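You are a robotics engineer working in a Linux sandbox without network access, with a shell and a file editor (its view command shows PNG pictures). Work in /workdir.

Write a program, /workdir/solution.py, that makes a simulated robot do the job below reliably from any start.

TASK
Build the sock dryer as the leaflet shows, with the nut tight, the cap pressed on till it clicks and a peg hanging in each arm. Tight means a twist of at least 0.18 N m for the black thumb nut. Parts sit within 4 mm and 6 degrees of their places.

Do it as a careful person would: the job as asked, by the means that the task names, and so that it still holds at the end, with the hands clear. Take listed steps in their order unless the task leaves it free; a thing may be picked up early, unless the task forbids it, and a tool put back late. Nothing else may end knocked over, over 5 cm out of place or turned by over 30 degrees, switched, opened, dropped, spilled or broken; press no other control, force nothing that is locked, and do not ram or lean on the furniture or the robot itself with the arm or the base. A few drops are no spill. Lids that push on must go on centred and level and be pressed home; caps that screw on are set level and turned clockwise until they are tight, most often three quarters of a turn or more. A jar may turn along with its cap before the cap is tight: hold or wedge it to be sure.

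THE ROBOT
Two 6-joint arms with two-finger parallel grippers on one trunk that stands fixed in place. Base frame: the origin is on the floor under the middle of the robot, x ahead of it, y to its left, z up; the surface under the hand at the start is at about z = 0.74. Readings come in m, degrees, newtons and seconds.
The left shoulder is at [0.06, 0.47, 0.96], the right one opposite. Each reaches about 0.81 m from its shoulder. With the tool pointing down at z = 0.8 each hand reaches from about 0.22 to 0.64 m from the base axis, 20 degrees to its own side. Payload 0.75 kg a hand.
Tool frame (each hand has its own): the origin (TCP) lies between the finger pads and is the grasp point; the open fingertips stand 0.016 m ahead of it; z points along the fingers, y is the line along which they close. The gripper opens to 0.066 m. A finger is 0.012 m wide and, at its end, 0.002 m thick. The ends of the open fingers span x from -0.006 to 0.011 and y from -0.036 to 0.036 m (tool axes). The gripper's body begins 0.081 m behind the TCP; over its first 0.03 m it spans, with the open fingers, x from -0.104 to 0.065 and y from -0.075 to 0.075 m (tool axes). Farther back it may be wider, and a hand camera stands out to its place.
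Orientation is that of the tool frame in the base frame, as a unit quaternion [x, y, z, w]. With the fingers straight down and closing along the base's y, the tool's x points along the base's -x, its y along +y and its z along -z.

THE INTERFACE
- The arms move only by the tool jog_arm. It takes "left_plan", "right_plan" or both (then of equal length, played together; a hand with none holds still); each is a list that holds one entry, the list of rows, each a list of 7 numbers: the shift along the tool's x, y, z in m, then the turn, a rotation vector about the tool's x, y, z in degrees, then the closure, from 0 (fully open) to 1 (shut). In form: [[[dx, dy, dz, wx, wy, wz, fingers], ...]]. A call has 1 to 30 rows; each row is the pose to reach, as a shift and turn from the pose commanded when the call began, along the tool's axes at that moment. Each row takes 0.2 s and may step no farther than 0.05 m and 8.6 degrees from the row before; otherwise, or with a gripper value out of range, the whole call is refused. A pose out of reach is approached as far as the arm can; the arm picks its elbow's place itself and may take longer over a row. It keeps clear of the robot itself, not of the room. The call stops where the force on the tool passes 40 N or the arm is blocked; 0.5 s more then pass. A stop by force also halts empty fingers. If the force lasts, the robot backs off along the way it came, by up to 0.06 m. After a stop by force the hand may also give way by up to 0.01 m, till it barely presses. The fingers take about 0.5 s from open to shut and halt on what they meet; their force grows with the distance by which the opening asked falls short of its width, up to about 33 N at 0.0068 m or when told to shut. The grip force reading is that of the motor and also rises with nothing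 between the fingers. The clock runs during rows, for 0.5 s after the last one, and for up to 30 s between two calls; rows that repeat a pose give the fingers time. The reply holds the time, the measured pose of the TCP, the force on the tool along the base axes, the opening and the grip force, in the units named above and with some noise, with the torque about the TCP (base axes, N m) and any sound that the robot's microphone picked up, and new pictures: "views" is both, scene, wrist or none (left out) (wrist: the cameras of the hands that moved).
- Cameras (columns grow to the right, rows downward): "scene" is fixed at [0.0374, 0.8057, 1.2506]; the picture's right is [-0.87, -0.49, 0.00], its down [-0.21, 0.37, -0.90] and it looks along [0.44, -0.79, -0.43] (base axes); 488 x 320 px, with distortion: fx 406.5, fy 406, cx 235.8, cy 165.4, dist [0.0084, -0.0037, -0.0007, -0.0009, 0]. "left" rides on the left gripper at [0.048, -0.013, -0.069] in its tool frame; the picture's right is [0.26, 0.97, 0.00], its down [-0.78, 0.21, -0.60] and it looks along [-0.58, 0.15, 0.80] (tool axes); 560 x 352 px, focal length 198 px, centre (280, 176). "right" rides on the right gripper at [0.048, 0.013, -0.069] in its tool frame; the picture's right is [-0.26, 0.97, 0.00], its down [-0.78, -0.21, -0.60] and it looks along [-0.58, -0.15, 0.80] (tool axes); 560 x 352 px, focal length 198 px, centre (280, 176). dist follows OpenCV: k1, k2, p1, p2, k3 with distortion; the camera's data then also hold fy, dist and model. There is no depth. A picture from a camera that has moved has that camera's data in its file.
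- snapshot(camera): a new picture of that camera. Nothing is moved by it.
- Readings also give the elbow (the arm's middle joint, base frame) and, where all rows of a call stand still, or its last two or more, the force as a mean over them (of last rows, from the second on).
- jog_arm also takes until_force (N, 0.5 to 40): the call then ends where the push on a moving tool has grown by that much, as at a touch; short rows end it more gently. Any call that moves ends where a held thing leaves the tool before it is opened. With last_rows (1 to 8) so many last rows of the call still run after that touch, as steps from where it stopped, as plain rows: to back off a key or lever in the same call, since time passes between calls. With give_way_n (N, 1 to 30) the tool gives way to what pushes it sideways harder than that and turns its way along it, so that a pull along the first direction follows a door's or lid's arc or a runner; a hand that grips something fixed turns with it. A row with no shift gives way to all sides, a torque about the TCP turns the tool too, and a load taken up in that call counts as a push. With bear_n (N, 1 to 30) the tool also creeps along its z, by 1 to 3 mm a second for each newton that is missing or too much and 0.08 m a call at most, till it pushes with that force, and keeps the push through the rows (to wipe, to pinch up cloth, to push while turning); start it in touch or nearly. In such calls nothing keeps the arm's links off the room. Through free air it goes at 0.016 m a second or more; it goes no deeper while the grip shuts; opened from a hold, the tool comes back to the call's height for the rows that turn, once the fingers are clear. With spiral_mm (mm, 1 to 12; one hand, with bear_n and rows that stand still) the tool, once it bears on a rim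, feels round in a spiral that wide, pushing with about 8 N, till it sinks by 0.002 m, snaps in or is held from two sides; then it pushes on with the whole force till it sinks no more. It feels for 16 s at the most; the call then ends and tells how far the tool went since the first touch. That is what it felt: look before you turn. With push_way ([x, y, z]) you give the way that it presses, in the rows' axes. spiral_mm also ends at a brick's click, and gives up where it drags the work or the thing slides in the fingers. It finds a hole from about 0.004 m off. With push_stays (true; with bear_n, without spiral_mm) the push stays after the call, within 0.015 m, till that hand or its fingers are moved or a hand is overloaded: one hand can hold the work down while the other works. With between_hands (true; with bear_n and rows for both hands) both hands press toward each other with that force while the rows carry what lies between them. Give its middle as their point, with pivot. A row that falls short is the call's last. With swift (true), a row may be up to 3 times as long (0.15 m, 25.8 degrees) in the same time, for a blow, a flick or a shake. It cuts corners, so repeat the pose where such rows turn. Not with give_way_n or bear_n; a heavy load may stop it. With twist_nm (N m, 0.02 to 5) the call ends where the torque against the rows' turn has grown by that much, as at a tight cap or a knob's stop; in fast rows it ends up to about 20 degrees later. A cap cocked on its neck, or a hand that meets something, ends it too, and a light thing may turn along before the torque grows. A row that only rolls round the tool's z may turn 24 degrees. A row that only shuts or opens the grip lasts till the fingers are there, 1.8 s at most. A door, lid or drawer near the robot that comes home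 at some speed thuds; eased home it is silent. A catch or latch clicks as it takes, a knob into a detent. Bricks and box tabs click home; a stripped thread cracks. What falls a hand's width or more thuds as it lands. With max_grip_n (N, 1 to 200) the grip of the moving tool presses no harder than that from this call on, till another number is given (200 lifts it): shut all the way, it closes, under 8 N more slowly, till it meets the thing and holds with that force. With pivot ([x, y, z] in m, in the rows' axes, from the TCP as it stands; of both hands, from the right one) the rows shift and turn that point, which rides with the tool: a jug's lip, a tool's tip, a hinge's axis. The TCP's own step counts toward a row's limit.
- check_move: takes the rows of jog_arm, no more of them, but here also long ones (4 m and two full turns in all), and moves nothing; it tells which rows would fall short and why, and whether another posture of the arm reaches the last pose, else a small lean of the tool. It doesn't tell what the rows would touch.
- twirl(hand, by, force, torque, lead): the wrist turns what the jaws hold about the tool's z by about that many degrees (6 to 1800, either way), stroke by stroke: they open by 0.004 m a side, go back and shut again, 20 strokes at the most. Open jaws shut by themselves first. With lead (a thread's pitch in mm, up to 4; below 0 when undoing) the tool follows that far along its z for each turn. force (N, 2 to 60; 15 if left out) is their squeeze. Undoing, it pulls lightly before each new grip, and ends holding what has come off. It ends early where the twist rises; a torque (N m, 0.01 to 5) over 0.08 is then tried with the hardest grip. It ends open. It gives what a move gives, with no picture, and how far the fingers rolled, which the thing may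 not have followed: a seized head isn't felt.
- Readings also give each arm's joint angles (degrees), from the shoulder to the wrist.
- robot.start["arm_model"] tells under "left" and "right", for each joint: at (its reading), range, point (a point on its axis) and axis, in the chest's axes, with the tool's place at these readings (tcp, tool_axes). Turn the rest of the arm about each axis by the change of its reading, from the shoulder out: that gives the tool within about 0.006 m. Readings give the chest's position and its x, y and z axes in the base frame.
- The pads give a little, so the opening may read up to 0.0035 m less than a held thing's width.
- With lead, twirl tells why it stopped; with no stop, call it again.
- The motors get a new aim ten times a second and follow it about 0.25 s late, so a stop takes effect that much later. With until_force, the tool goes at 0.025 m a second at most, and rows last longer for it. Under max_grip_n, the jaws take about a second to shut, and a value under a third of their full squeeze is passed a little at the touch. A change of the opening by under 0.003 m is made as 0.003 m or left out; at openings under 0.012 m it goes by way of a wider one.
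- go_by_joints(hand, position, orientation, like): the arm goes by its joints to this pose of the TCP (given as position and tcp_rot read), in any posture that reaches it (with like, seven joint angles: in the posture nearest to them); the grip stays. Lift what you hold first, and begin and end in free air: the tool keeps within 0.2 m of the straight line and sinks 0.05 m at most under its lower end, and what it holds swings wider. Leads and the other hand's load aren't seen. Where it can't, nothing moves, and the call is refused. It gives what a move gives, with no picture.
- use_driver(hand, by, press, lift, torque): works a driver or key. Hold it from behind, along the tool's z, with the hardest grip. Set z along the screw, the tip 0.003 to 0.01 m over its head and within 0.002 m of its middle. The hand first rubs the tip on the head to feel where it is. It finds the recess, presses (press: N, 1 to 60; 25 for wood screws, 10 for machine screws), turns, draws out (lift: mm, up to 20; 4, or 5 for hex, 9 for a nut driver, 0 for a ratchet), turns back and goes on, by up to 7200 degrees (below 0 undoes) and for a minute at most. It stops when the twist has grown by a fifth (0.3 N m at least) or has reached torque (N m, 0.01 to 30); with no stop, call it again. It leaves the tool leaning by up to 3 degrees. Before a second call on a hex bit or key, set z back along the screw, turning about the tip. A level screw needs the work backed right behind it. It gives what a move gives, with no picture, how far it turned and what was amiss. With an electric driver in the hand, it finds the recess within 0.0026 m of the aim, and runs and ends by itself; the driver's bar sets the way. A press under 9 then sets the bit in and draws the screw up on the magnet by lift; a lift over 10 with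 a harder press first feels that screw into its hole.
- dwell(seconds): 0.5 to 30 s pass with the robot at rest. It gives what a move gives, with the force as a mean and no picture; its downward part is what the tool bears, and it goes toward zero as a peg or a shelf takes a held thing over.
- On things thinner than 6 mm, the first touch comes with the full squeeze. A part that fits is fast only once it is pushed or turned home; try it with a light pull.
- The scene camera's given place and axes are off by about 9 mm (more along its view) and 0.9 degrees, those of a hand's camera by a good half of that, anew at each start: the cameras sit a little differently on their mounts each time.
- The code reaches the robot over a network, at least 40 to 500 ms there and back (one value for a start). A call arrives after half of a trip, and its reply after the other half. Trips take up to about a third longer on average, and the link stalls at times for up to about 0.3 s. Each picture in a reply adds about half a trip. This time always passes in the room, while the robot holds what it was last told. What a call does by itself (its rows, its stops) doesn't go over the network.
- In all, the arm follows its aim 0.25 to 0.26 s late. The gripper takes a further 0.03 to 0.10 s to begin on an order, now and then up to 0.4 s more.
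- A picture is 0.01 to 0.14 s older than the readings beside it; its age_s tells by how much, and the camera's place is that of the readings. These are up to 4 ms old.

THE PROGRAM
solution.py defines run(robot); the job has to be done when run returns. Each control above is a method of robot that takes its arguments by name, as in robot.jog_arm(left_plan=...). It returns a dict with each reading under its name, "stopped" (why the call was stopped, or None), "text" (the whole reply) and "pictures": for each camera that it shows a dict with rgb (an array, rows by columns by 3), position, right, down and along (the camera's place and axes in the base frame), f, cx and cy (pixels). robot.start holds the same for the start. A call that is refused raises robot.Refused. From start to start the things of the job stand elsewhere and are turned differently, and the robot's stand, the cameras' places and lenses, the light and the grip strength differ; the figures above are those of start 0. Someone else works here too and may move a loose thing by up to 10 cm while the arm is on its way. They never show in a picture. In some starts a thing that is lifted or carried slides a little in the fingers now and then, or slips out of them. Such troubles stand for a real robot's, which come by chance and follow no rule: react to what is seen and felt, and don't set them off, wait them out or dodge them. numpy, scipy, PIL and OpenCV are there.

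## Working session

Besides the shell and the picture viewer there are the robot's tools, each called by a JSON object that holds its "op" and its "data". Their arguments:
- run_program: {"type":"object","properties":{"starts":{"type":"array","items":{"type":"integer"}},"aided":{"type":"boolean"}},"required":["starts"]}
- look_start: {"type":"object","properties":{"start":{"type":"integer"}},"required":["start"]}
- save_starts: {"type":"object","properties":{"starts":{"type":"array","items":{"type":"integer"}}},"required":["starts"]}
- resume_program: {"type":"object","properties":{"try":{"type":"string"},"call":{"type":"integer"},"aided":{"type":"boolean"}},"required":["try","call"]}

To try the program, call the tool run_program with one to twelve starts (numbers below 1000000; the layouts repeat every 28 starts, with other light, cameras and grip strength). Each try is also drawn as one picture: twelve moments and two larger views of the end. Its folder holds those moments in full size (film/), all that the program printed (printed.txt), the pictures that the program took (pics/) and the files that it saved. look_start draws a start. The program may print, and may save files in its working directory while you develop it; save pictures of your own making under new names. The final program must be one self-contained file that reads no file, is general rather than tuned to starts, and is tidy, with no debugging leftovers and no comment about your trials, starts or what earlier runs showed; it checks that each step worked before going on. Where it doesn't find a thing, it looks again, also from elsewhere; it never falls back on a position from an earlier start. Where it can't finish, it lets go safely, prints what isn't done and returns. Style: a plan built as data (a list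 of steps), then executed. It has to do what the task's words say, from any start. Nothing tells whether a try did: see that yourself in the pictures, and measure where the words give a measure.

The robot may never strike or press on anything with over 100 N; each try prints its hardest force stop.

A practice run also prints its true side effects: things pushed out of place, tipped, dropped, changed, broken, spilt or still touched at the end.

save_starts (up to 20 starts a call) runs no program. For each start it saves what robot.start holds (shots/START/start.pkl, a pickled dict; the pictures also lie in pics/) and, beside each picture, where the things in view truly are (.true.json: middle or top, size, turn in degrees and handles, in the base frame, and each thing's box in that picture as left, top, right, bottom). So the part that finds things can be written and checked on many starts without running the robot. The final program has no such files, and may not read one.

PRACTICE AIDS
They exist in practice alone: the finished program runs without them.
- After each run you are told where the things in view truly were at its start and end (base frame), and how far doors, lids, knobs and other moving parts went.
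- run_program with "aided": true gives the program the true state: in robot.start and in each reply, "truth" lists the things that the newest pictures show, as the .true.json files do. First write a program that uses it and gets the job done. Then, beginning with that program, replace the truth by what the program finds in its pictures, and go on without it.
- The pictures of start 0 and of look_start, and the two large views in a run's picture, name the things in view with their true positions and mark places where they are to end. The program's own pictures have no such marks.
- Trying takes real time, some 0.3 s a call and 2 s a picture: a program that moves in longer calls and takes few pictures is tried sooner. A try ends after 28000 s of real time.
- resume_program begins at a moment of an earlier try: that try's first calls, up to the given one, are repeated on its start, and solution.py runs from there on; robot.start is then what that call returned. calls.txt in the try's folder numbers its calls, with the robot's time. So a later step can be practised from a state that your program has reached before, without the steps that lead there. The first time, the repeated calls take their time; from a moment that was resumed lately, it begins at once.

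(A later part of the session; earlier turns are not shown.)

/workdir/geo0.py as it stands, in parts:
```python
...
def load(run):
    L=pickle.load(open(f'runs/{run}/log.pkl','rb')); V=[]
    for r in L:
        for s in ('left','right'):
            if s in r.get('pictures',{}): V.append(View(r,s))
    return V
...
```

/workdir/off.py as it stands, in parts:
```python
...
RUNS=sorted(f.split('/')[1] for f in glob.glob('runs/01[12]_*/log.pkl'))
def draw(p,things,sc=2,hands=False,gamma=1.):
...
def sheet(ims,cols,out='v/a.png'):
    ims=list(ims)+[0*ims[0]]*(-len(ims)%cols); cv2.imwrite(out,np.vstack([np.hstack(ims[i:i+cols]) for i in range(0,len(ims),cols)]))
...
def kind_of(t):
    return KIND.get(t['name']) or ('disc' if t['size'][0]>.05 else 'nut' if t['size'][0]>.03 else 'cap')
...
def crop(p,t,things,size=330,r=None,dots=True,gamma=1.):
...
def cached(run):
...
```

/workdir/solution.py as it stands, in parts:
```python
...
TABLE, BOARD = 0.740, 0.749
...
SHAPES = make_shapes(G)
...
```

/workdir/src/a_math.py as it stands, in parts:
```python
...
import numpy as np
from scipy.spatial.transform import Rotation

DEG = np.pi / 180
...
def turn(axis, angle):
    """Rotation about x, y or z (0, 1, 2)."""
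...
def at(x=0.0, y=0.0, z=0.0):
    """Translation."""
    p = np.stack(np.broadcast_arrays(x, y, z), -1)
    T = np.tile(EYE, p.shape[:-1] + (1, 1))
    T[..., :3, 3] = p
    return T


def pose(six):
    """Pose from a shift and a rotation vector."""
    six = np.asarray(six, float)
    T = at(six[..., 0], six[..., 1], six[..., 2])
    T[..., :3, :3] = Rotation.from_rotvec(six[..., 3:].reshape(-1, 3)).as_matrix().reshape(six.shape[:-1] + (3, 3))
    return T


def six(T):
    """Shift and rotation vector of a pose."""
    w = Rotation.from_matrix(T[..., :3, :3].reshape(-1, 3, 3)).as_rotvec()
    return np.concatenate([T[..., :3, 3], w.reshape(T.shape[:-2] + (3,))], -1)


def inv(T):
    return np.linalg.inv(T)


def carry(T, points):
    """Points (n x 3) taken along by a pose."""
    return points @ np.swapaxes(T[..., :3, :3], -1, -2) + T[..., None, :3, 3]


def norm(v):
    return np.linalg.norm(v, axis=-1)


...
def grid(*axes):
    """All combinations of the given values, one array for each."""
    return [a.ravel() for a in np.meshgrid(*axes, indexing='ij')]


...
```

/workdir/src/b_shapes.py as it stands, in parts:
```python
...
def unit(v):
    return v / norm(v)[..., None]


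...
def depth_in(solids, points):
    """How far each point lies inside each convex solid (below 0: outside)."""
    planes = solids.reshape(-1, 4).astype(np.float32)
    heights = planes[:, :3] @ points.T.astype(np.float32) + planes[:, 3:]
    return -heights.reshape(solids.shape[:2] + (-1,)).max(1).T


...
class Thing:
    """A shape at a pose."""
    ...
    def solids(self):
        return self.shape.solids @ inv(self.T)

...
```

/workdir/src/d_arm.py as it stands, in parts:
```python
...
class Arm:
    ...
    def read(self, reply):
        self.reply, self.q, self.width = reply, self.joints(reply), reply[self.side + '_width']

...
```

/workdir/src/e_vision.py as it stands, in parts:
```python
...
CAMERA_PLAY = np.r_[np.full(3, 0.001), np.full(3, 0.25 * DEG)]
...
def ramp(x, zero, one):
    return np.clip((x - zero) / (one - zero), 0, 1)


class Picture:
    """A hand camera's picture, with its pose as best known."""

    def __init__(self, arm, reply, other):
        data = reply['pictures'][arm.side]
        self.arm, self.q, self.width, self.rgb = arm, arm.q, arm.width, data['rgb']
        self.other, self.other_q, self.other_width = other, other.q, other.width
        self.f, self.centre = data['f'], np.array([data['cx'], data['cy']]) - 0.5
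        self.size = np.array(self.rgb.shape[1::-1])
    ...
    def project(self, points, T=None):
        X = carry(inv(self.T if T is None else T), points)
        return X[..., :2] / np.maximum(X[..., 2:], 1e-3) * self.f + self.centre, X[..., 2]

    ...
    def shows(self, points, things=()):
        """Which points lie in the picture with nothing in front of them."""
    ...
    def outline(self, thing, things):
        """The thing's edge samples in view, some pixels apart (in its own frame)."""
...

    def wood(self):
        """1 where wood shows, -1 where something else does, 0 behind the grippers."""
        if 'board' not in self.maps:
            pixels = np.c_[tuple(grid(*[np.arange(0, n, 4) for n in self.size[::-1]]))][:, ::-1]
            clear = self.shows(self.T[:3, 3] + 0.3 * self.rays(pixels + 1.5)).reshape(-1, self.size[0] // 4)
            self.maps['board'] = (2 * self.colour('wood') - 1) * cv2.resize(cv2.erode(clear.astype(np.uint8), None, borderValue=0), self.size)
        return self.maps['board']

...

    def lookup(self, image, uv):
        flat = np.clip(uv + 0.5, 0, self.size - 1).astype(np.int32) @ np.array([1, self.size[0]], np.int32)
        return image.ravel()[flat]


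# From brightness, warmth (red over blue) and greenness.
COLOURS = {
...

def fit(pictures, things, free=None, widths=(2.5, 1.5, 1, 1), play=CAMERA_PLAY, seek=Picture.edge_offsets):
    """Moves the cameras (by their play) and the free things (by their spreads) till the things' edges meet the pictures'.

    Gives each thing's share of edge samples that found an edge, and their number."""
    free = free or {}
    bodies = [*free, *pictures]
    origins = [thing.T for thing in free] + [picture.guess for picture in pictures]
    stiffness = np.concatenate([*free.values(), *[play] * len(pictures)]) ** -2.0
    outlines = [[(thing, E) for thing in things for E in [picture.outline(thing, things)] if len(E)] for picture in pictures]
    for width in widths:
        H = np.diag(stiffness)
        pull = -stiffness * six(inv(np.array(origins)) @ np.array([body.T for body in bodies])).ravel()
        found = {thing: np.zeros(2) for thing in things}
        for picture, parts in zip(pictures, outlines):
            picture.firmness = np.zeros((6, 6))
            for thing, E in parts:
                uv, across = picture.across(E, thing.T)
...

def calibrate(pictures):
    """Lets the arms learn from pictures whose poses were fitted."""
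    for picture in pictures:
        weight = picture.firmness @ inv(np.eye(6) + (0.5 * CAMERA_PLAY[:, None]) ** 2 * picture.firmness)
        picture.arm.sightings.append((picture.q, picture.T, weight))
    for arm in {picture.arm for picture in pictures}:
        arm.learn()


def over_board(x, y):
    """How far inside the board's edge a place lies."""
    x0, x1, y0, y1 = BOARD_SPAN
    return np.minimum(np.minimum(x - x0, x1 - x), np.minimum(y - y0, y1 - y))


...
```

```bash
cd /workdir && python3 - <<'E'
s=open('src/e_vision.py').read()
i=s.index("    def wood(self):"); j=s.index("    def lookup(")
s=s[:i]+'''    def clear(self, things=()):
        """1 where the picture shows what lies on the table, 0 where a gripper or one of the things stands before it."""
        rays = self.rays(np.c_[tuple(grid(*[np.arange(1.5, n, 4) for n in self.size[::-1]]))][:, ::-1])
        ends = self.T[:3, 3] + rays * np.minimum((self.T[2, 3] - 0.79) / np.maximum(-rays[:, 2], 1e-3), 1)[:, None]
        clear = self.shows(ends, things).reshape(-1, self.size[0] // 4).astype(np.uint8)
        return cv2.resize(cv2.erode(clear, None, borderValue=0).astype(np.float32), self.size)

    def wood(self):
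        """1 where wood shows, -1 where something else does, 0 behind the grippers."""
        if 'board' not in self.maps:
            self.maps['board'] = (2 * self.colour('wood') - 1) * self.clear()
        return self.maps['board']

    def colour(self, name):
        """How much each pixel looks like a colour."""
        if name not in self.maps:
            r, g, b = np.moveaxis(cv2.GaussianBlur(self.rgb.astype(np.float32), (0, 0), 0.5), -1, 0)
            total = r + g + b + 30
            warm, green = (r - b) / total, (2 * g - r - b) / total
            light, wood = total / (4 * surround(total / 4)), ramp(surround(warm * 500 + 100), 130, 150)
            grey = ramp(warm, 0.12, 0.06) * ramp(abs(green), 0.07, 0.04)
            self.maps.update(wood=ramp(warm, 0.06, 0.13), teal=ramp(green - warm, 0.06, 0.14), pink=ramp(green, -0.06, -0.12),
                             yellow=ramp(green, 0.04, 0.07) * ramp(warm, 0.03, 0.07),
                             white=grey * np.maximum(ramp(light, 1.03, 1.15), 0.8 * wood * ramp(light, 0.45, 0.65)),
                             black=ramp(warm, 0.16, 0.08) * ramp(abs(green), 0.1, 0.06) * ramp(light - 0.3 * wood, 0.9, 0.65))
        return self.maps[name]

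'''+s[j:]
i=s.index("# From brightness"); j=s.index("def fit(")
s=s[:i]+s[j:]
s=s.replace("class Picture:",'''def surround(image):
    """The median around each pixel."""
    small = np.clip(image[2::4, 2::4], 0, 255).astype(np.uint8)
    return cv2.resize(cv2.medianBlur(small, 17).astype(np.float32), image.shape[::-1])


class Picture:''')
s=s.replace("seek=Picture.edge_offsets):","seek=Picture.edge_offsets, blinds=()):").replace("picture.outline(thing, things)] if","picture.outline(thing, [*things, *blinds])] if")
open('src/e_vision.py','w').write(s)
E
cat > src/f_search.py <<'E'


# ---------------------------------------------------------------- finding parts

VOXEL = 0.002
RANDOM = np.random.default_rng(0)
LOOSE = np.r_[np.full(3, 0.003), np.full(3, 8 * DEG)]
# How parts may lie, as turns about their own x and y.
LIES = dict(arm=[(0, 0), (0, 10), (180, 0), (90, 0), (-90, 0)], sleeve=[(0, 0), (90, 0)], peg=[(0, 0), (100, 0), (180, 0)])


class Volume:
    """How much each place over a stretch of the table has a colour in all the pictures that show it."""

    def __init__(self, pictures, colour, low, high):
        self.low, self.count = low, ((high - low) / VOXEL).astype(int)
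        total, weight = np.zeros((2, *self.count[::-1]), np.float32)
        x, y = np.meshgrid(*[low[k] + VOXEL * np.arange(self.count[k]) for k in (0, 1)])
        for picture in pictures:
            K = np.array([[picture.f, 0, picture.centre[0]], [0, picture.f, picture.centre[1]], [0, 0, 1]]) @ inv(picture.T)[:3]
            near = 0.04 / ((x - picture.T[0, 3]) ** 2 + (y - picture.T[1, 3]) ** 2 + (BOARD - picture.T[2, 3]) ** 2)
            near = (near * (K[2, 0] * x + K[2, 1] * y + K[2, 2] * BOARD + K[2, 3] > 0.03)).astype(np.float32)
            layers = np.dstack([picture.colour(colour) * picture.view, picture.view])
            for k in range(self.count[2]):
                plane = np.c_[K[:, :2] * VOXEL, K @ [*low[:2], low[2] + k * VOXEL, 1]]
                seen = cv2.warpPerspective(layers, plane, self.count[:2], flags=cv2.WARP_INVERSE_MAP | cv2.INTER_LINEAR)
                total[k] += seen[..., 0] * near
                weight[k] += seen[..., 1] * near
        self.values = (total / (weight + 0.25)).T.copy()

    def cells(self, points):
        return tuple(np.moveaxis(np.clip((points - self.low) / VOXEL + 0.5, 0, self.count - 1).astype(np.int32), -1, 0))

    def erase(self, thing):
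        for shift in np.array(grid(*[[-0.002, 0, 0.002]] * 3)).T:
            self.values[self.cells(thing.points() + shift)] *= 0.8

    def guesses(self, kind, count):
        """The most different of the poses at which a part lies within the colour, best first."""
        skin = SHAPES[kind].skin
        core = RANDOM.permutation(skin[:, :3] - 0.001 * skin[:, 3:])[:60]
        spots = np.argwhere(self.values > 0.55 * self.values.max())
        spots = self.low + VOXEL * spots[RANDOM.integers(len(spots), size=20000)]
        lies = RANDOM.choice(LIES.get(kind, [(0, 0)]), len(spots)) * DEG
        T = turn(2, RANDOM.uniform(0, 2 * np.pi, len(spots))) @ turn(0, lies[:, 0]) @ turn(1, lies[:, 1])
        T[:, :3, 3] = spots - (T[:, :3, :3] @ RANDOM.choice(core, len(spots))[..., None])[..., 0]

        def merit(T):
            points = carry(T, core)
            return (self.values[self.cells(points)] * (points[..., 2] > TABLE - 0.002)).mean(-1)

        for keep, size in zip((400, 400, 400, 200, 200, 200, 100, 100, 100, 100), np.geomspace(1, 0.2, 10)):
            T = T[distinct(T, merit(T), core[:6], keep, 0.004)]
            steps = RANDOM.normal(size=(len(T), 16, 6)) * LOOSE * size * (np.arange(16) > 0)[:, None]
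            T = T[:, None] @ pose(steps)
            T = T[np.arange(len(T)), merit(T).argmax(1)]
        T = T[distinct(T, merit(T), core[:6] if kind == 'arm' else np.zeros((1, 3)), count, 0.008)]
        return T[merit(T) > 0.3]


def distinct(poses, merits, marks, count, gap):
    """The best poses that differ by a gap at the marks."""
    order = np.argsort(-merits)[:4 * count + 100]
    places, kept = carry(poses[order], marks), []
    alive = np.ones(len(order), bool)
    while alive.any() and len(kept) < count:
        kept.append(alive.argmax())
        alive &= norm(places - places[kept[-1]]).mean(1) > gap
    return order[kept]


def best_views(pictures, thing, count):
    """The pictures that show a thing largest."""
    points = carry(thing.T, thing.shape.corners[::3])
    size = [picture.lookup(picture.view, uv).mean() * (depth > 0).all() / norm(picture.T[:3, 3] - thing.T[:3, 3])
            for picture in pictures for uv, depth in [picture.project(points)]]
    return [pictures[i] for i in np.argsort(size)[::-1][:count] if size[i] > 1]


def likeness(thing, pictures, blinds):
    """The share of a thing's upper faces that shows in its colour."""
    skin, found = thing.skin(), []
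    for picture in pictures:
        facing = (skin[:, 5] > 0.5) & ((skin[:, 3:] * unit(picture.T[:3, 3] - skin[:, :3])).sum(1) > 0.2)
        points = skin[facing, :3][picture.shows(skin[facing, :3], [thing, *blinds])]
        found += list(picture.lookup(picture.colour(thing.shape.colour), picture.project(points)[0]))
    return np.sum(found) / (len(found) + 3)


def search(kind, pictures, volume, known, count):
    """Up to so many parts of a kind that the pictures show besides the known things."""
    found = []
    for _ in range(3):
        rated = []
        for T in volume.guesses(kind, 4 + 3 * (count - len(found))):
            thing = Thing(kind, T)
            views = best_views(pictures, thing, 5)
            for widths, spread in (((3, 2, 1.5), 2), ((1.5, 1, 1), 1)):
                share, edges = fit(views, [thing], {thing: spread * LOOSE}, widths, None, blinds=known + found)[thing]
            thing.rating = share * edges / (edges + 10), likeness(thing, views, known + found)
            rated.append(thing)
        for thing in sorted(rated, key=lambda thing: -thing.rating[0] - 0.3 * thing.rating[1]):
            overlap = max((depth_in(other.solids(), thing.points()).max(1) > -0.001).mean() for other in known + found)
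            if thing.rating[0] > 0.6 and thing.rating[1] > 0.35 and overlap < 0.25 and len(found) < count:
                found.append(thing)
                volume.erase(thing)
        if len(found) == count:
            break
    return found
E
python3 - <<'E'
s=open('/workdir/src/e_vision.py').read()
i=s.index("def fit("); j=s.index("def calibrate(")
s=s[:i]+'''def fit(pictures, things, free=None, widths=(2.5, 1.5, 1, 1), play=CAMERA_PLAY, seek=Picture.edge_offsets, blinds=()):
    """Moves the cameras (by their play, if any) and the free things (by their spreads) till the things' edges meet the pictures'.

    Gives each thing's share of edge samples that found an edge, and their number."""
    spreads = {**(free or {}), **{picture: play for picture in pictures if play is not None}}
    bodies = list(spreads)
    origins = inv(np.array([getattr(body, 'guess', body.T) for body in bodies]))
    stiffness = np.concatenate(list(spreads.values())) ** -2.0
    outlines = [[(thing, E) for thing in things for E in [picture.outline(thing, [*things, *blinds])] if len(E)] for picture in pictures]
    for width in widths:
        H = np.diag(stiffness)
        pull = -stiffness * six(origins @ np.array([body.T for body in bodies])).ravel()
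        found = {thing: np.zeros(2) for thing in things}
        for picture, parts in zip(pictures, outlines):
            picture.firmness = np.zeros((6, 6))
            for thing, E in parts:
                uv, across = picture.across(E, thing.T)
                offset, clear = seek(picture, uv, across, width)
                to_camera = inv(picture.T) @ thing.T
                X = carry(to_camera, E[:, :3])
                depth = np.maximum(X[:, 2], 0.02)
                slope = np.c_[across, -(across * X[:, :2]).sum(1) / depth] * (picture.f / depth)[:, None]
                blur = (0.5 * width) ** 2 + (2e-4 * picture.f / depth) ** 2
                weight = clear / blur / (1 + offset ** 2 / (4 * blur)) ** 2
                own = slope @ to_camera[:3, :3]
                slopes = {picture: np.c_[-slope, np.cross(slope, X)], thing: np.c_[own, np.cross(E[:, :3], own)]}
                if thing not in spreads:
                    picture.firmness += slopes[picture].T * weight @ slopes[picture]
                moving = [body for body in slopes if body in spreads]
                J = np.hstack([slopes[body] for body in moving])
                index = np.concatenate([6 * bodies.index(body) + np.arange(6) for body in moving])
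                H[np.ix_(index, index)] += J.T * weight @ J
                pull[index] += J.T @ (weight * offset)
                found[thing] += ((abs(offset) < 1.5 * np.sqrt(blur)) & (clear > 0.2)).sum(), len(E)
        for body, step in zip(bodies, np.linalg.solve(H, pull).reshape(-1, 6)):
            body.T = body.T @ pose(step)
    return {thing: (hits / max(count, 1), count) for thing, (hits, count) in found.items()}


'''+s[j:]
open('/workdir/src/e_vision.py','w').write(s)
E
cat > t17.py <<'E'
exec(open('off.py').read())
COUNT=dict(dish=1,hub=1,disc=1,sleeve=2,arm=6,nut=1,cap=1)
for run in RUNS if len(sys.argv)<2 else [r for r in RUNS if r.split('start')[1] in sys.argv[1].split(',')]:
    A,P,T,lay,L,fixed,parts=cached(run); t0=time.time()
    P=[p for p in P if p.tag[0]=='n' and p.tag not in ('n8',) and not(p.arm.side=='right' and p.tag=='n6') or p.tag in('h0','h2')]
    known=fixed+[Thing('peg',L@at(.0755,-.175-.047*k,.789)@turn(2,90*DEG)) for k in range(6)]
    for p in P: p.view=p.clear(known)
    c=carry(L,np.array([[x,y,0] for x in(-.26,.32) for y in(-.53,.6)])); V={}; out=[]
    for kind,n in COUNT.items():
        col=SHAPES[kind].colour
        if col not in V:
            V[col]=Volume(P,col,np.r_[c.min(0)[:2],TABLE],np.r_[c.max(0)[:2],.80])
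            for t in known[1:]: V[col].erase(t)
        F=search(kind,P,V[col],known,n); known+=F
        for f in F:
            tr=[t for t in T if kind_of(t)==kind]; d=[norm((L@inv(lay)@at(*t['centre']))[:3,3]-f.T[:3,3]) for t in tr]
            out.append(f'{kind}:{f.rating[0]:.2f}/{f.rating[1]:.2f}/'+(f'{min(d)*1000:.0f}' if d else '-'))
        if len(F)<n: out.append(f'MISSING {n-len(F)} {kind}')
    print(run,round(time.time()-t0),' '.join(out),flush=True)
    pickle.dump([(t.kind,t.T) for t in known],open(f'runs/{run}/found.pkl','wb'))
    if len(sys.argv)>2:
        cv2.imwrite('v/b.png',np.vstack([(V[k].values.max(2)*255).astype(np.uint8) for k in V]))
        sheet([draw(p,known) for p in P if p.tag in sys.argv[2].split(',')],2)
E
export OMP_NUM_THREADS=1 OPENBLAS_NUM_THREADS=1; time python3 t17.py 25 n3,n0
```

```text
012_start25 13 dish:0.88/1.00/0 MISSING 1 hub MISSING 1 disc sleeve:0.87/0.97/1 MISSING 1 sleeve arm:0.84/0.96/19 arm:0.87/0.99/0 arm:0.79/0.94/18 arm:0.93/0.99/0 MISSING 2 arm nut:0.67/0.90/- cap:0.65/0.99/-
real	0m14.451s
user	0m15.658s
sys	0m1.070s
```

View /workdir/v/b.png

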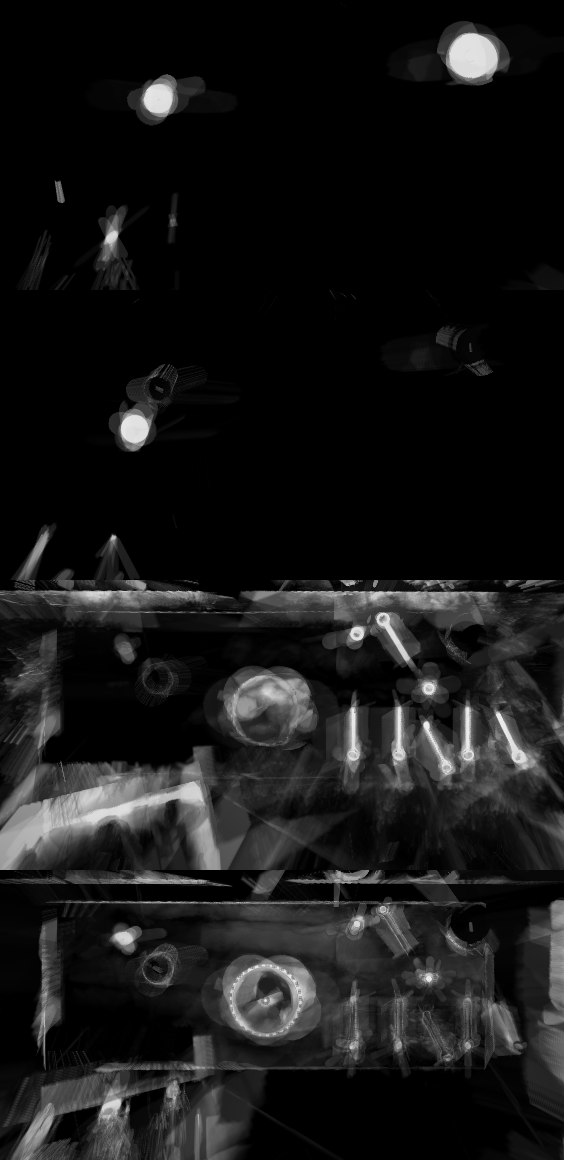

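View /workdir/v/a.png

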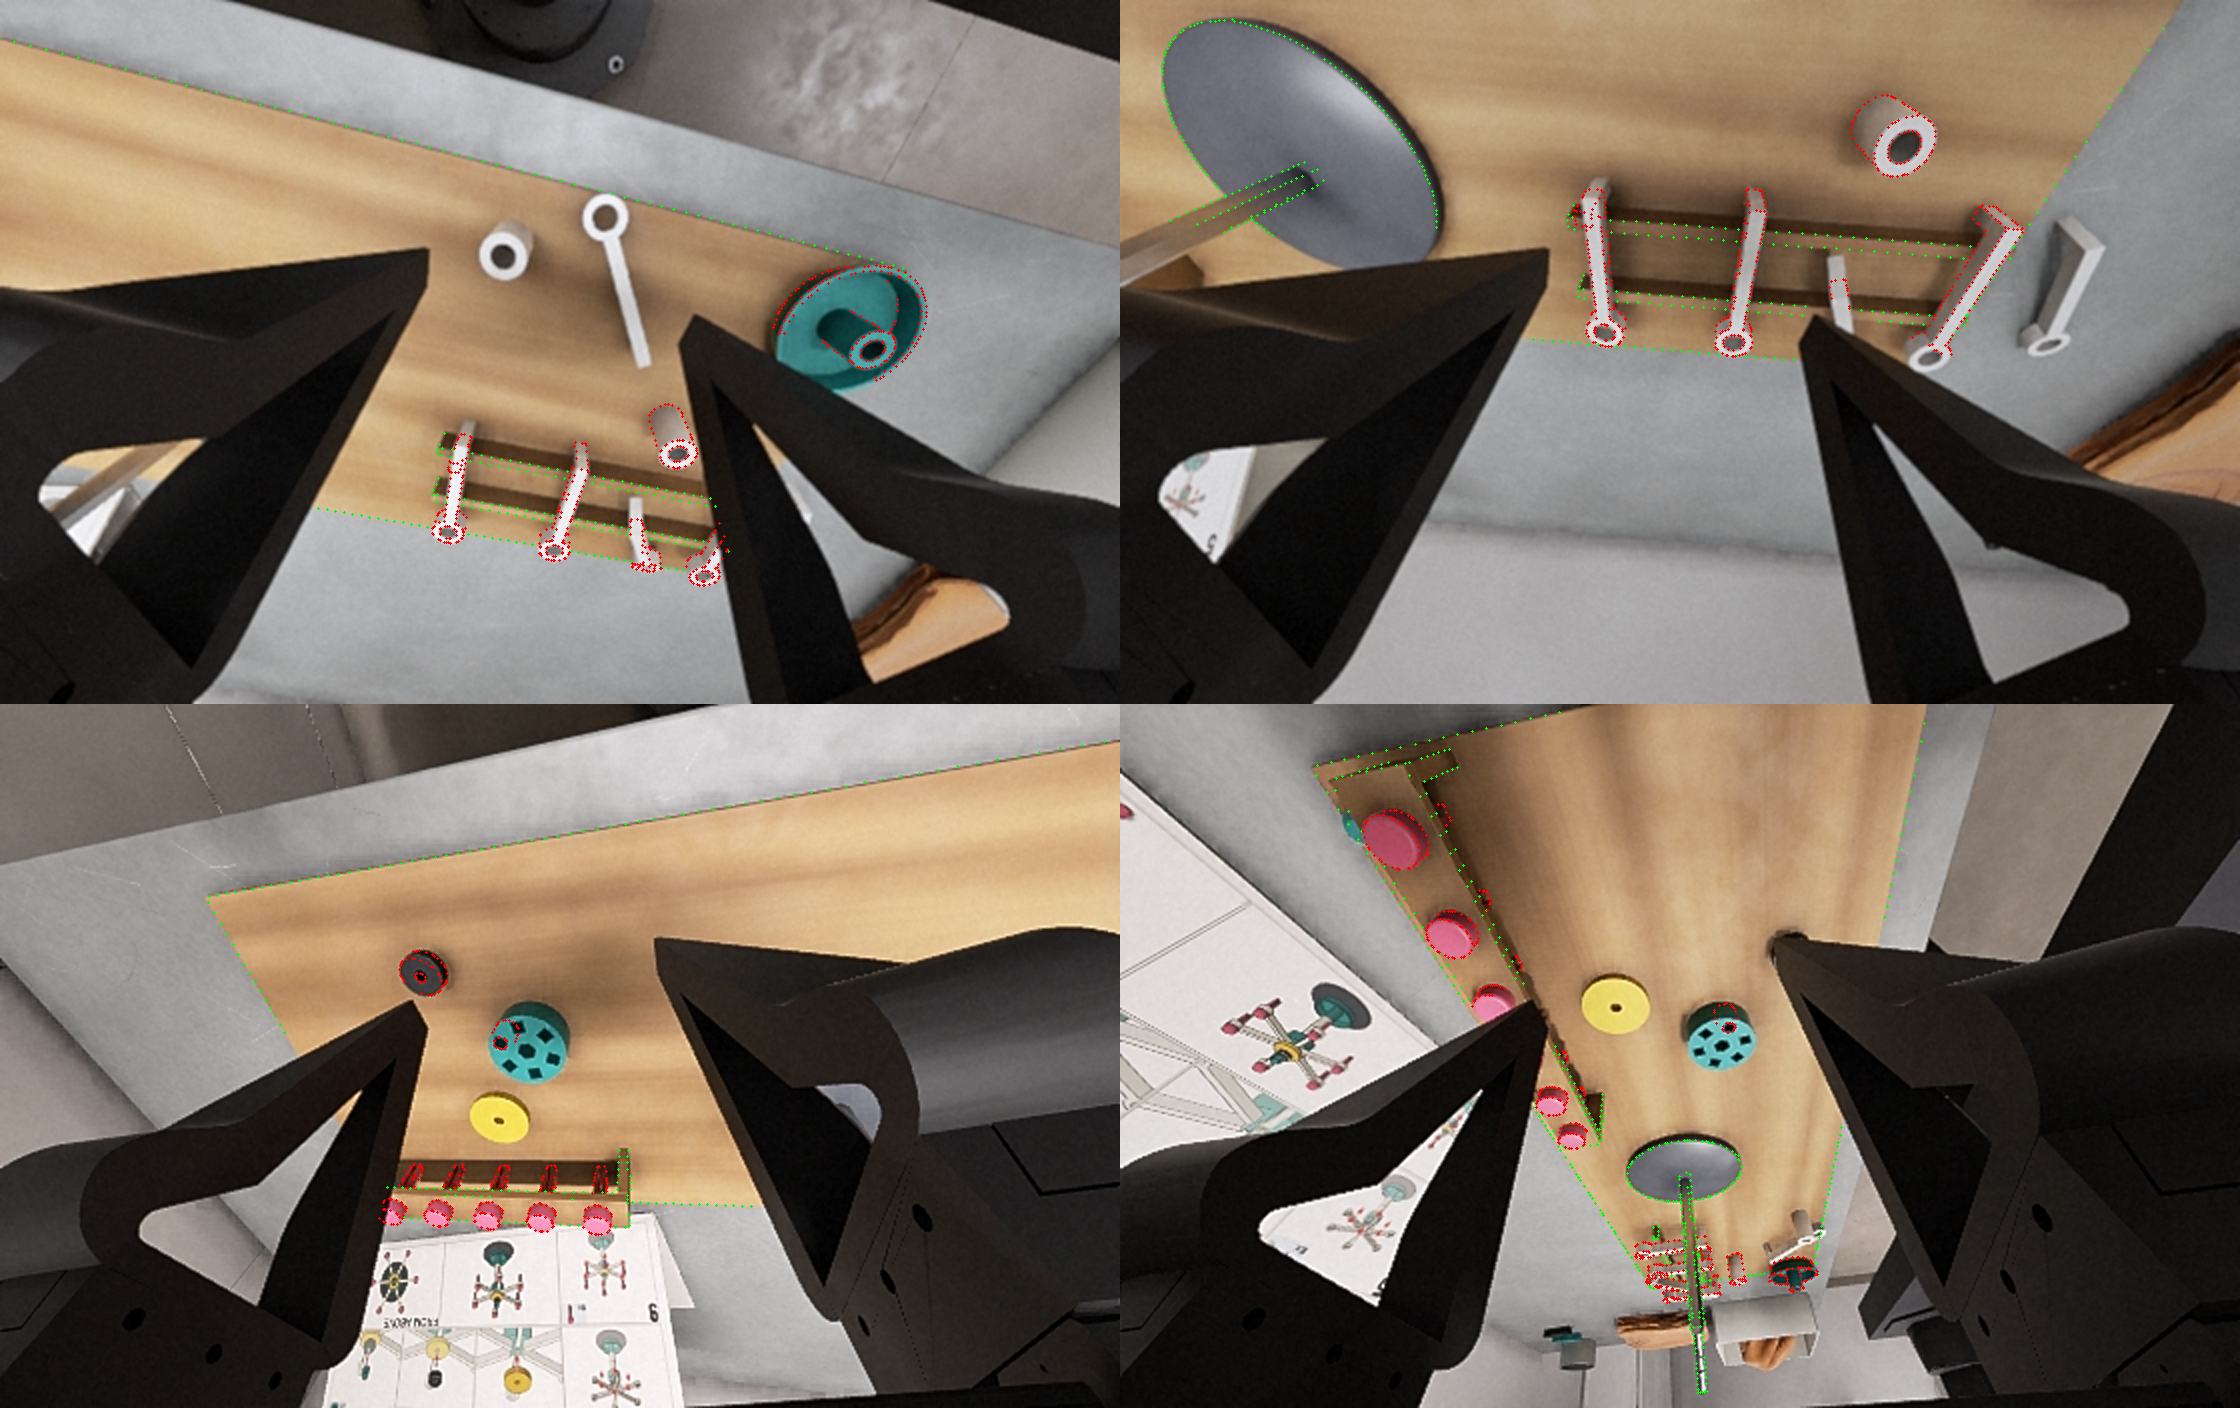

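```bash
cd /workdir && cat > src/f_search.py <<'E'


# ---------------------------------------------------------------- finding parts

VOXEL = 0.002
RANDOM = np.random.default_rng(0)
LOOSE = np.r_[np.full(3, 0.003), np.full(3, 8 * DEG)]
# How parts may lie, as turns about their own x and y, and which poses look nearly alike.
LIES = dict(arm=[(0, 0), (0, 10), (180, 0), (90, 0), (-90, 0)], sleeve=[(0, 0), (90, 0)], peg=[(0, 0), (100, 0), (180, 0)])
TWINS = dict(arm=at(z=0.0191) @ turn(0, [np.pi]), hub=turn(2, np.array([15, 30, 45]) * DEG))


def ground(points):
    """The height of table, board, rails or base under points given in the board's frame."""
    x, y = points[..., 0], points[..., 1]
    rails = (abs(abs(x - 0.0421) - 0.026) < 0.004) & (abs(y - 0.29) < 0.135)
    return np.where(rails, 0.7696, np.where(np.hypot(x, y) < BASE_RADIUS, BASE_TOP, np.where(over_board(x, y) > 0, BOARD, TABLE)))


class Volume:
    """How much each place over a stretch of the table has a colour in all the pictures that show it."""

    def __init__(self, pictures, colour, layout, low, high):
        self.layout, self.low, self.count = layout, low, ((high - low) / VOXEL).astype(int)
        total, weight = np.zeros((2, *self.count[::-1]), np.float32)
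        x, y = np.meshgrid(*[low[k] + VOXEL * np.arange(self.count[k]) for k in (0, 1)])
        for picture in pictures:
            camera = inv(layout) @ picture.T
            K = np.array([[picture.f, 0, picture.centre[0]], [0, picture.f, picture.centre[1]], [0, 0, 1]]) @ inv(camera)[:3]
            near = 0.04 / ((x - camera[0, 3]) ** 2 + (y - camera[1, 3]) ** 2 + (BOARD - camera[2, 3]) ** 2)
            near = (near * (K[2, 0] * x + K[2, 1] * y + K[2, 2] * BOARD + K[2, 3] > 0.03)).astype(np.float32)
            layers = np.dstack([picture.colour(colour) * picture.view, picture.view])
            for k in range(self.count[2]):
                plane = np.c_[K[:, :2] * VOXEL, K @ [*low[:2], low[2] + k * VOXEL, 1]]
                seen = cv2.warpPerspective(layers, plane, self.count[:2], flags=cv2.WARP_INVERSE_MAP | cv2.INTER_LINEAR)
                total[k] += seen[..., 0] * near
                weight[k] += seen[..., 1] * near
        self.values = (total / (weight + 0.25)).T.copy()

    def cells(self, points):
        return tuple(np.moveaxis(np.clip((points - self.low) / VOXEL + 0.5, 0, self.count - 1).astype(np.int32), -1, 0))

    def erase(self, thing):
        for shift in np.array(grid(*[[-0.002, 0, 0.002]] * 3)).T:
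            self.values[self.cells(carry(inv(self.layout), thing.points()) + shift)] *= 0.8

    def guesses(self, kind, count):
        """Poses at which a part rests on the ground, lies within the colour and has none around it."""
        shape = SHAPES[kind]
        skin = RANDOM.permutation(shape.skin)[:70]
        core, halo = skin[:, :3] - 0.001 * skin[:, 3:], skin[:, :3] + 0.006 * skin[:, 3:]
        halo = halo[depth_in(shape.solids, halo).max(1) < -0.004]
        feet = np.r_[RANDOM.permutation(shape.corners)[:40], skin[:30, :3]]

        def gap(T):
            points = carry(T, feet)
            return (points[..., 2] - ground(points)).min(-1)

        def merit(T):
            return self.values[self.cells(carry(T, core))].mean(-1) - 0.7 * self.values[self.cells(carry(T, halo))].mean(-1)

        salient = np.maximum(self.values - 0.8 * uniform_filter(self.values, (45, 45, 1)), 0)[..., 4:] ** 3
        spots = np.unravel_index(np.searchsorted(np.cumsum(salient, dtype=float), RANDOM.random(12000) * salient.sum(dtype=float)), salient.shape)
        lies = RANDOM.choice(LIES.get(kind, [(0, 0)]), 12000) * DEG
        T = turn(2, RANDOM.uniform(0, 2 * np.pi, 12000)) @ turn(0, lies[:, 0]) @ turn(1, lies[:, 1])
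        T[:, :3, 3] = self.low + VOXEL * np.transpose(spots) - (T[:, :3, :3] @ RANDOM.choice(core, 12000)[..., None])[..., 0]
        T[:, 2, 3] -= gap(T)
        marks = core[:6] if kind == 'arm' else np.zeros((1, 3))
        for keep, size in zip((300, 300, 200, 200, 100, 100, 60, 60, 60, 60), np.geomspace(1, 0.25, 10)):
            T = T[distinct(T, merit(T), marks, keep, 0.006)]
            steps = RANDOM.normal(size=(len(T), 16, 6)) * LOOSE * size * (np.arange(16) > 0)[:, None]
            steps[..., 3:5] *= RANDOM.random((len(T), 16, 1)) < 0.5
            T = T[:, None] @ pose(steps)
            T = T[np.arange(len(T)), (merit(T) - 15 * np.maximum(abs(gap(T)) - 0.002, 0)).argmax(1)]
        T = T[distinct(T, merit(T), marks, count, 0.012)]
        return self.layout @ T[merit(T) > max(0.08, 0.4 * merit(T).max())]


def distinct(poses, merits, marks, count, gap):
    """The best poses that differ by a gap at the marks."""
    order = np.argsort(-merits)[:3000]
    places, kept = carry(poses[order], marks), []
    while len(order) and len(kept) < count:
        kept.append(order[0])
        others = norm(places - places[0]).mean(1) > gap
        order, places = order[others], places[others]
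    return kept


def best_views(pictures, thing, count):
    """The pictures that show a thing largest."""
    points = carry(thing.T, thing.shape.corners[::3])
    size = [(picture.lookup(picture.view, uv) * (depth > 0)).mean() / norm(picture.T[:3, 3] - thing.T[:3, 3])
            for picture in pictures for uv, depth in [picture.project(points)]]
    return [pictures[i] for i in np.argsort(size)[::-1][:count] if size[i] > 1]


def likeness(thing, pictures, blinds):
    """The share of a thing's upper faces that shows in its colour."""
    skin, found = thing.skin(), []
    for picture in pictures:
        facing = (skin[:, 5] > 0.5) & ((skin[:, 3:] * unit(picture.T[:3, 3] - skin[:, :3])).sum(1) > 0.2)
        points = skin[facing, :3][picture.shows(skin[facing, :3], [thing, *blinds])]
        found += list(picture.lookup(picture.colour(thing.shape.colour), picture.project(points)[0]))
    return np.sum(found) / (len(found) + 3)


def refine(thing, pictures, blinds, rounds=((3, 2, 1.5), (1.5, 1, 1))):
    """Fits a thing's edges to the pictures and rates how well it is seen."""
    for widths in rounds:
        share, edges = fit(pictures, [thing], {thing: widths[0] * LOOSE}, widths, None, blinds=blinds)[thing]
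    thing.rating = share * edges / (edges + 10) * ramp(likeness(thing, pictures, blinds), -0.2, 0.7)
    return thing


def search(kind, pictures, volume, known, count):
    """Up to so many parts of a kind that the pictures show besides the known things."""
    found = []
    for _ in range(3):
        rated = []
        for T in volume.guesses(kind, 3 + 2 * (count - len(found))):
            views = best_views(pictures, Thing(kind, T), 5)
            things = [refine(Thing(kind, T), views, known + found)]
            if things[0].rating > 0.4:
                things += [refine(Thing(kind, things[0].T @ twin), views, known + found) for twin in TWINS.get(kind, ())]
            rated += things
        for thing in sorted(rated, key=lambda thing: -thing.rating):
            overlap = max((depth_in(other.solids(), thing.points()).max(1) > -0.002).mean() for other in known + found if other.kind != 'board')
            if thing.rating > 0.68 and overlap < 0.25 and len(found) < count:
                found.append(thing)
                volume.erase(thing)
        if len(found) == count:
            break
    return found
E
sed -i 's/^from scipy.spatial.transform import Rotation/from scipy.ndimage import uniform_filter\nfrom scipy.spatial.transform import Rotation/' src/a_math.py
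python3 - <<'E'
s=open('t17.py').read()
s=s.replace("Volume(P,col,np.r_[c.min(0)[:2],TABLE],np.r_[c.max(0)[:2],.80])","Volume(P,col,L,np.r_[-.25,-.53,TABLE-.002],np.r_[.32,.6,.81])").replace("{f.rating[0]:.2f}/{f.rating[1]:.2f}/","{f.rating:.2f}/")
s=s.replace("len(sys.argv)<2 else","len(sys.argv)<2 else")
open('t17.py','w').write(s)
E
export OMP_NUM_THREADS=1 OPENBLAS_NUM_THREADS=1; (python3 t17.py 0,19,20,7,10,11 > o1.txt &  python3 t17.py 13,16,22,23,25,26,27 >o2.txt; wait); cat o1.txt o2.txt
```

```text
011_start0 13 dish:0.94/0 hub:0.96/0 disc:0.95/- sleeve:0.86/0 sleeve:0.84/1 arm:0.96/0 arm:0.94/0 arm:0.92/0 arm:0.72/2 arm:0.83/2 MISSING 1 arm nut:0.92/- cap:0.89/-
011_start19 11 dish:0.88/0 hub:0.96/0 disc:0.93/1 sleeve:0.91/0 sleeve:0.89/0 arm:0.94/0 arm:0.92/0 arm:0.90/1 arm:0.87/0 arm:0.81/1 arm:0.83/2 nut:0.89/- cap:0.88/-
011_start20 14 dish:0.89/1 MISSING 1 hub MISSING 1 disc sleeve:0.83/0 sleeve:0.76/1 arm:0.97/0 arm:0.95/0 arm:0.93/0 arm:0.92/0 arm:0.81/19 arm:0.84/1 nut:0.80/1 MISSING 1 cap
012_start10 12 dish:0.87/0 hub:0.94/1 disc:0.86/- sleeve:0.92/1 sleeve:0.75/107 arm:0.95/1 arm:0.95/1 arm:0.93/0 arm:0.90/0 arm:0.83/2 MISSING 1 arm nut:0.91/- cap:0.85/-
012_start11 13 dish:0.93/0 hub:0.95/0 disc:0.92/0 sleeve:0.89/0 sleeve:0.72/2 arm:0.96/0 arm:0.95/0 arm:0.92/1 arm:0.89/0 arm:0.84/19 arm:0.78/18 nut:0.92/- cap:0.88/-
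012_start7 13 dish:0.89/0 hub:0.97/1 disc:0.96/- sleeve:0.90/1 sleeve:0.77/93 arm:0.95/0 arm:0.94/0 arm:0.92/0 arm:0.83/1 arm:0.71/19 MISSING 1 arm nut:0.93/- cap:0.79/-
012_start13 14 dish:0.89/0 hub:0.98/0 disc:0.96/0 sleeve:0.89/0 sleeve:0.82/161 arm:0.97/1 arm:0.91/0 arm:0.73/2 arm:0.91/1 arm:0.81/0 MISSING 1 arm nut:0.79/- cap:0.89/-
012_start16 12 dish:0.82/1 hub:0.93/0 disc:0.86/- sleeve:0.89/0 sleeve:0.79/1 arm:0.96/0 arm:0.95/0 arm:0.95/0 arm:0.94/0 arm:0.85/1 arm:0.91/0 nut:0.83/- cap:0.76/-
012_start22 14 dish:0.90/0 hub:0.95/0 disc:0.95/- sleeve:0.72/2 MISSING 1 sleeve arm:0.94/1 arm:0.92/0 arm:0.83/2 arm:0.91/0 arm:0.85/18 MISSING 1 arm nut:0.91/- cap:0.78/-
012_start23 10 dish:0.85/0 hub:0.97/0 disc:0.90/1 sleeve:0.86/1 sleeve:0.76/0 arm:0.92/0 arm:0.92/0 arm:0.92/0 arm:0.90/0 arm:0.87/0 arm:0.78/19 nut:0.93/- cap:0.88/-
012_start25 13 dish:0.89/0 hub:0.97/1 disc:0.94/- sleeve:0.87/1 sleeve:0.85/0 arm:0.94/0 arm:0.94/0 arm:0.89/1 arm:0.87/0 arm:0.80/18 arm:0.84/1 nut:0.91/- MISSING 1 cap
012_start26 13 dish:0.81/0 hub:0.96/0 disc:0.93/- sleeve:0.83/0 sleeve:0.74/0 arm:0.90/0 arm:0.89/0 arm:0.89/1 arm:0.88/2 arm:0.81/1 MISSING 1 arm nut:0.87/- cap:0.83/-
012_start27 12 dish:0.91/0 hub:0.96/1 disc:0.92/- sleeve:0.90/0 sleeve:0.88/0 arm:0.96/0 arm:0.88/1 arm:0.86/2 arm:0.86/0 arm:0.92/2 arm:0.81/18 nut:0.92/- cap:0.87/-
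```

```bash
cd /workdir && cat > t18.py <<'E'
exec(open('off.py').read())
ims=[]
for run in RUNS:
    A,P,T,lay,L,fixed,parts=cached(run)
    P=[p for p in P if p.tag[0]=='n' and p.tag not in ('n8',) and not(p.arm.side=='right' and p.tag=='n6') or p.tag in('h0','h2')]
    K=[Thing(k,t) for k,t in pickle.load(open(f'runs/{run}/found.pkl','rb'))]
    for p in P: p.view=p.clear(K[:8])
    for t in T:
        c=L@inv(lay)@at(*t['centre']); k=kind_of(t)
        if min([norm(f.T[:3,3]-c[:3,3]) for f in K if f.kind==k]+[1])>.004:
            th=Thing(k,c); print(len(ims)//4,run,t['name'],np.round(np.array(t['centre'])-lay[:3,3],3),t['yaw'],t['tilt'])
            v=best_views(P,th,4); ims+=[crop(p,th,K[2:],200,r=.07) for p in v]+[np.zeros((200,200,3),np.uint8)]*(4-len(v))
sheet(ims,8)
E
python3 t18.py
```

```text
0 011_start0 dryer arm [0.166 0.179 0.748] -77.0 10
1 011_start20 dryer hub [-0.063 -0.222  0.761] -17.0 0
2 011_start20 dryer arm [0.063 0.457 0.748] 12.0 10
3 011_start20 clamp disc [-0.049 -0.3    0.753] -90.0 0
4 012_start10 mast sleeve [0.156 0.23  0.761] -9.0 0
5 012_start10 dryer arm [0.049 0.313 0.768] 0.0 0
6 012_start11 dryer arm [-0.053  0.434  0.752] -25.0 5
7 012_start11 dryer arm [0.154 0.174 0.748] -82.0 10
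8 012_start13 mast sleeve [-0.064  0.358  0.77 ] -29.0 0
9 012_start13 dryer arm [0.049 0.313 0.768] 0.0 0
10 012_start22 mast sleeve [0.167 0.192 0.761] -70.0 0
11 012_start22 dryer arm [-0.074  0.456  0.748] 0.0 10
12 012_start22 dryer arm [0.178 0.337 0.756] -72.0 180
13 012_start23 dryer arm [-0.162  0.266  0.752] 21.0 5
14 012_start25 dryer arm [0.076 0.344 0.767] 28.0 23
15 012_start26 dryer arm [0.152 0.311 0.749] 93.0 90
16 012_start27 dryer arm [-0.114  0.454  0.748] 5.0 10
17 012_start7 mast sleeve [-0.138  0.454  0.761] 63.0 0
18 012_start7 dryer arm [0.021 0.477 0.749] 1.0 90
19 012_start7 dryer arm [0.049 0.313 0.768] 0.0 0
```

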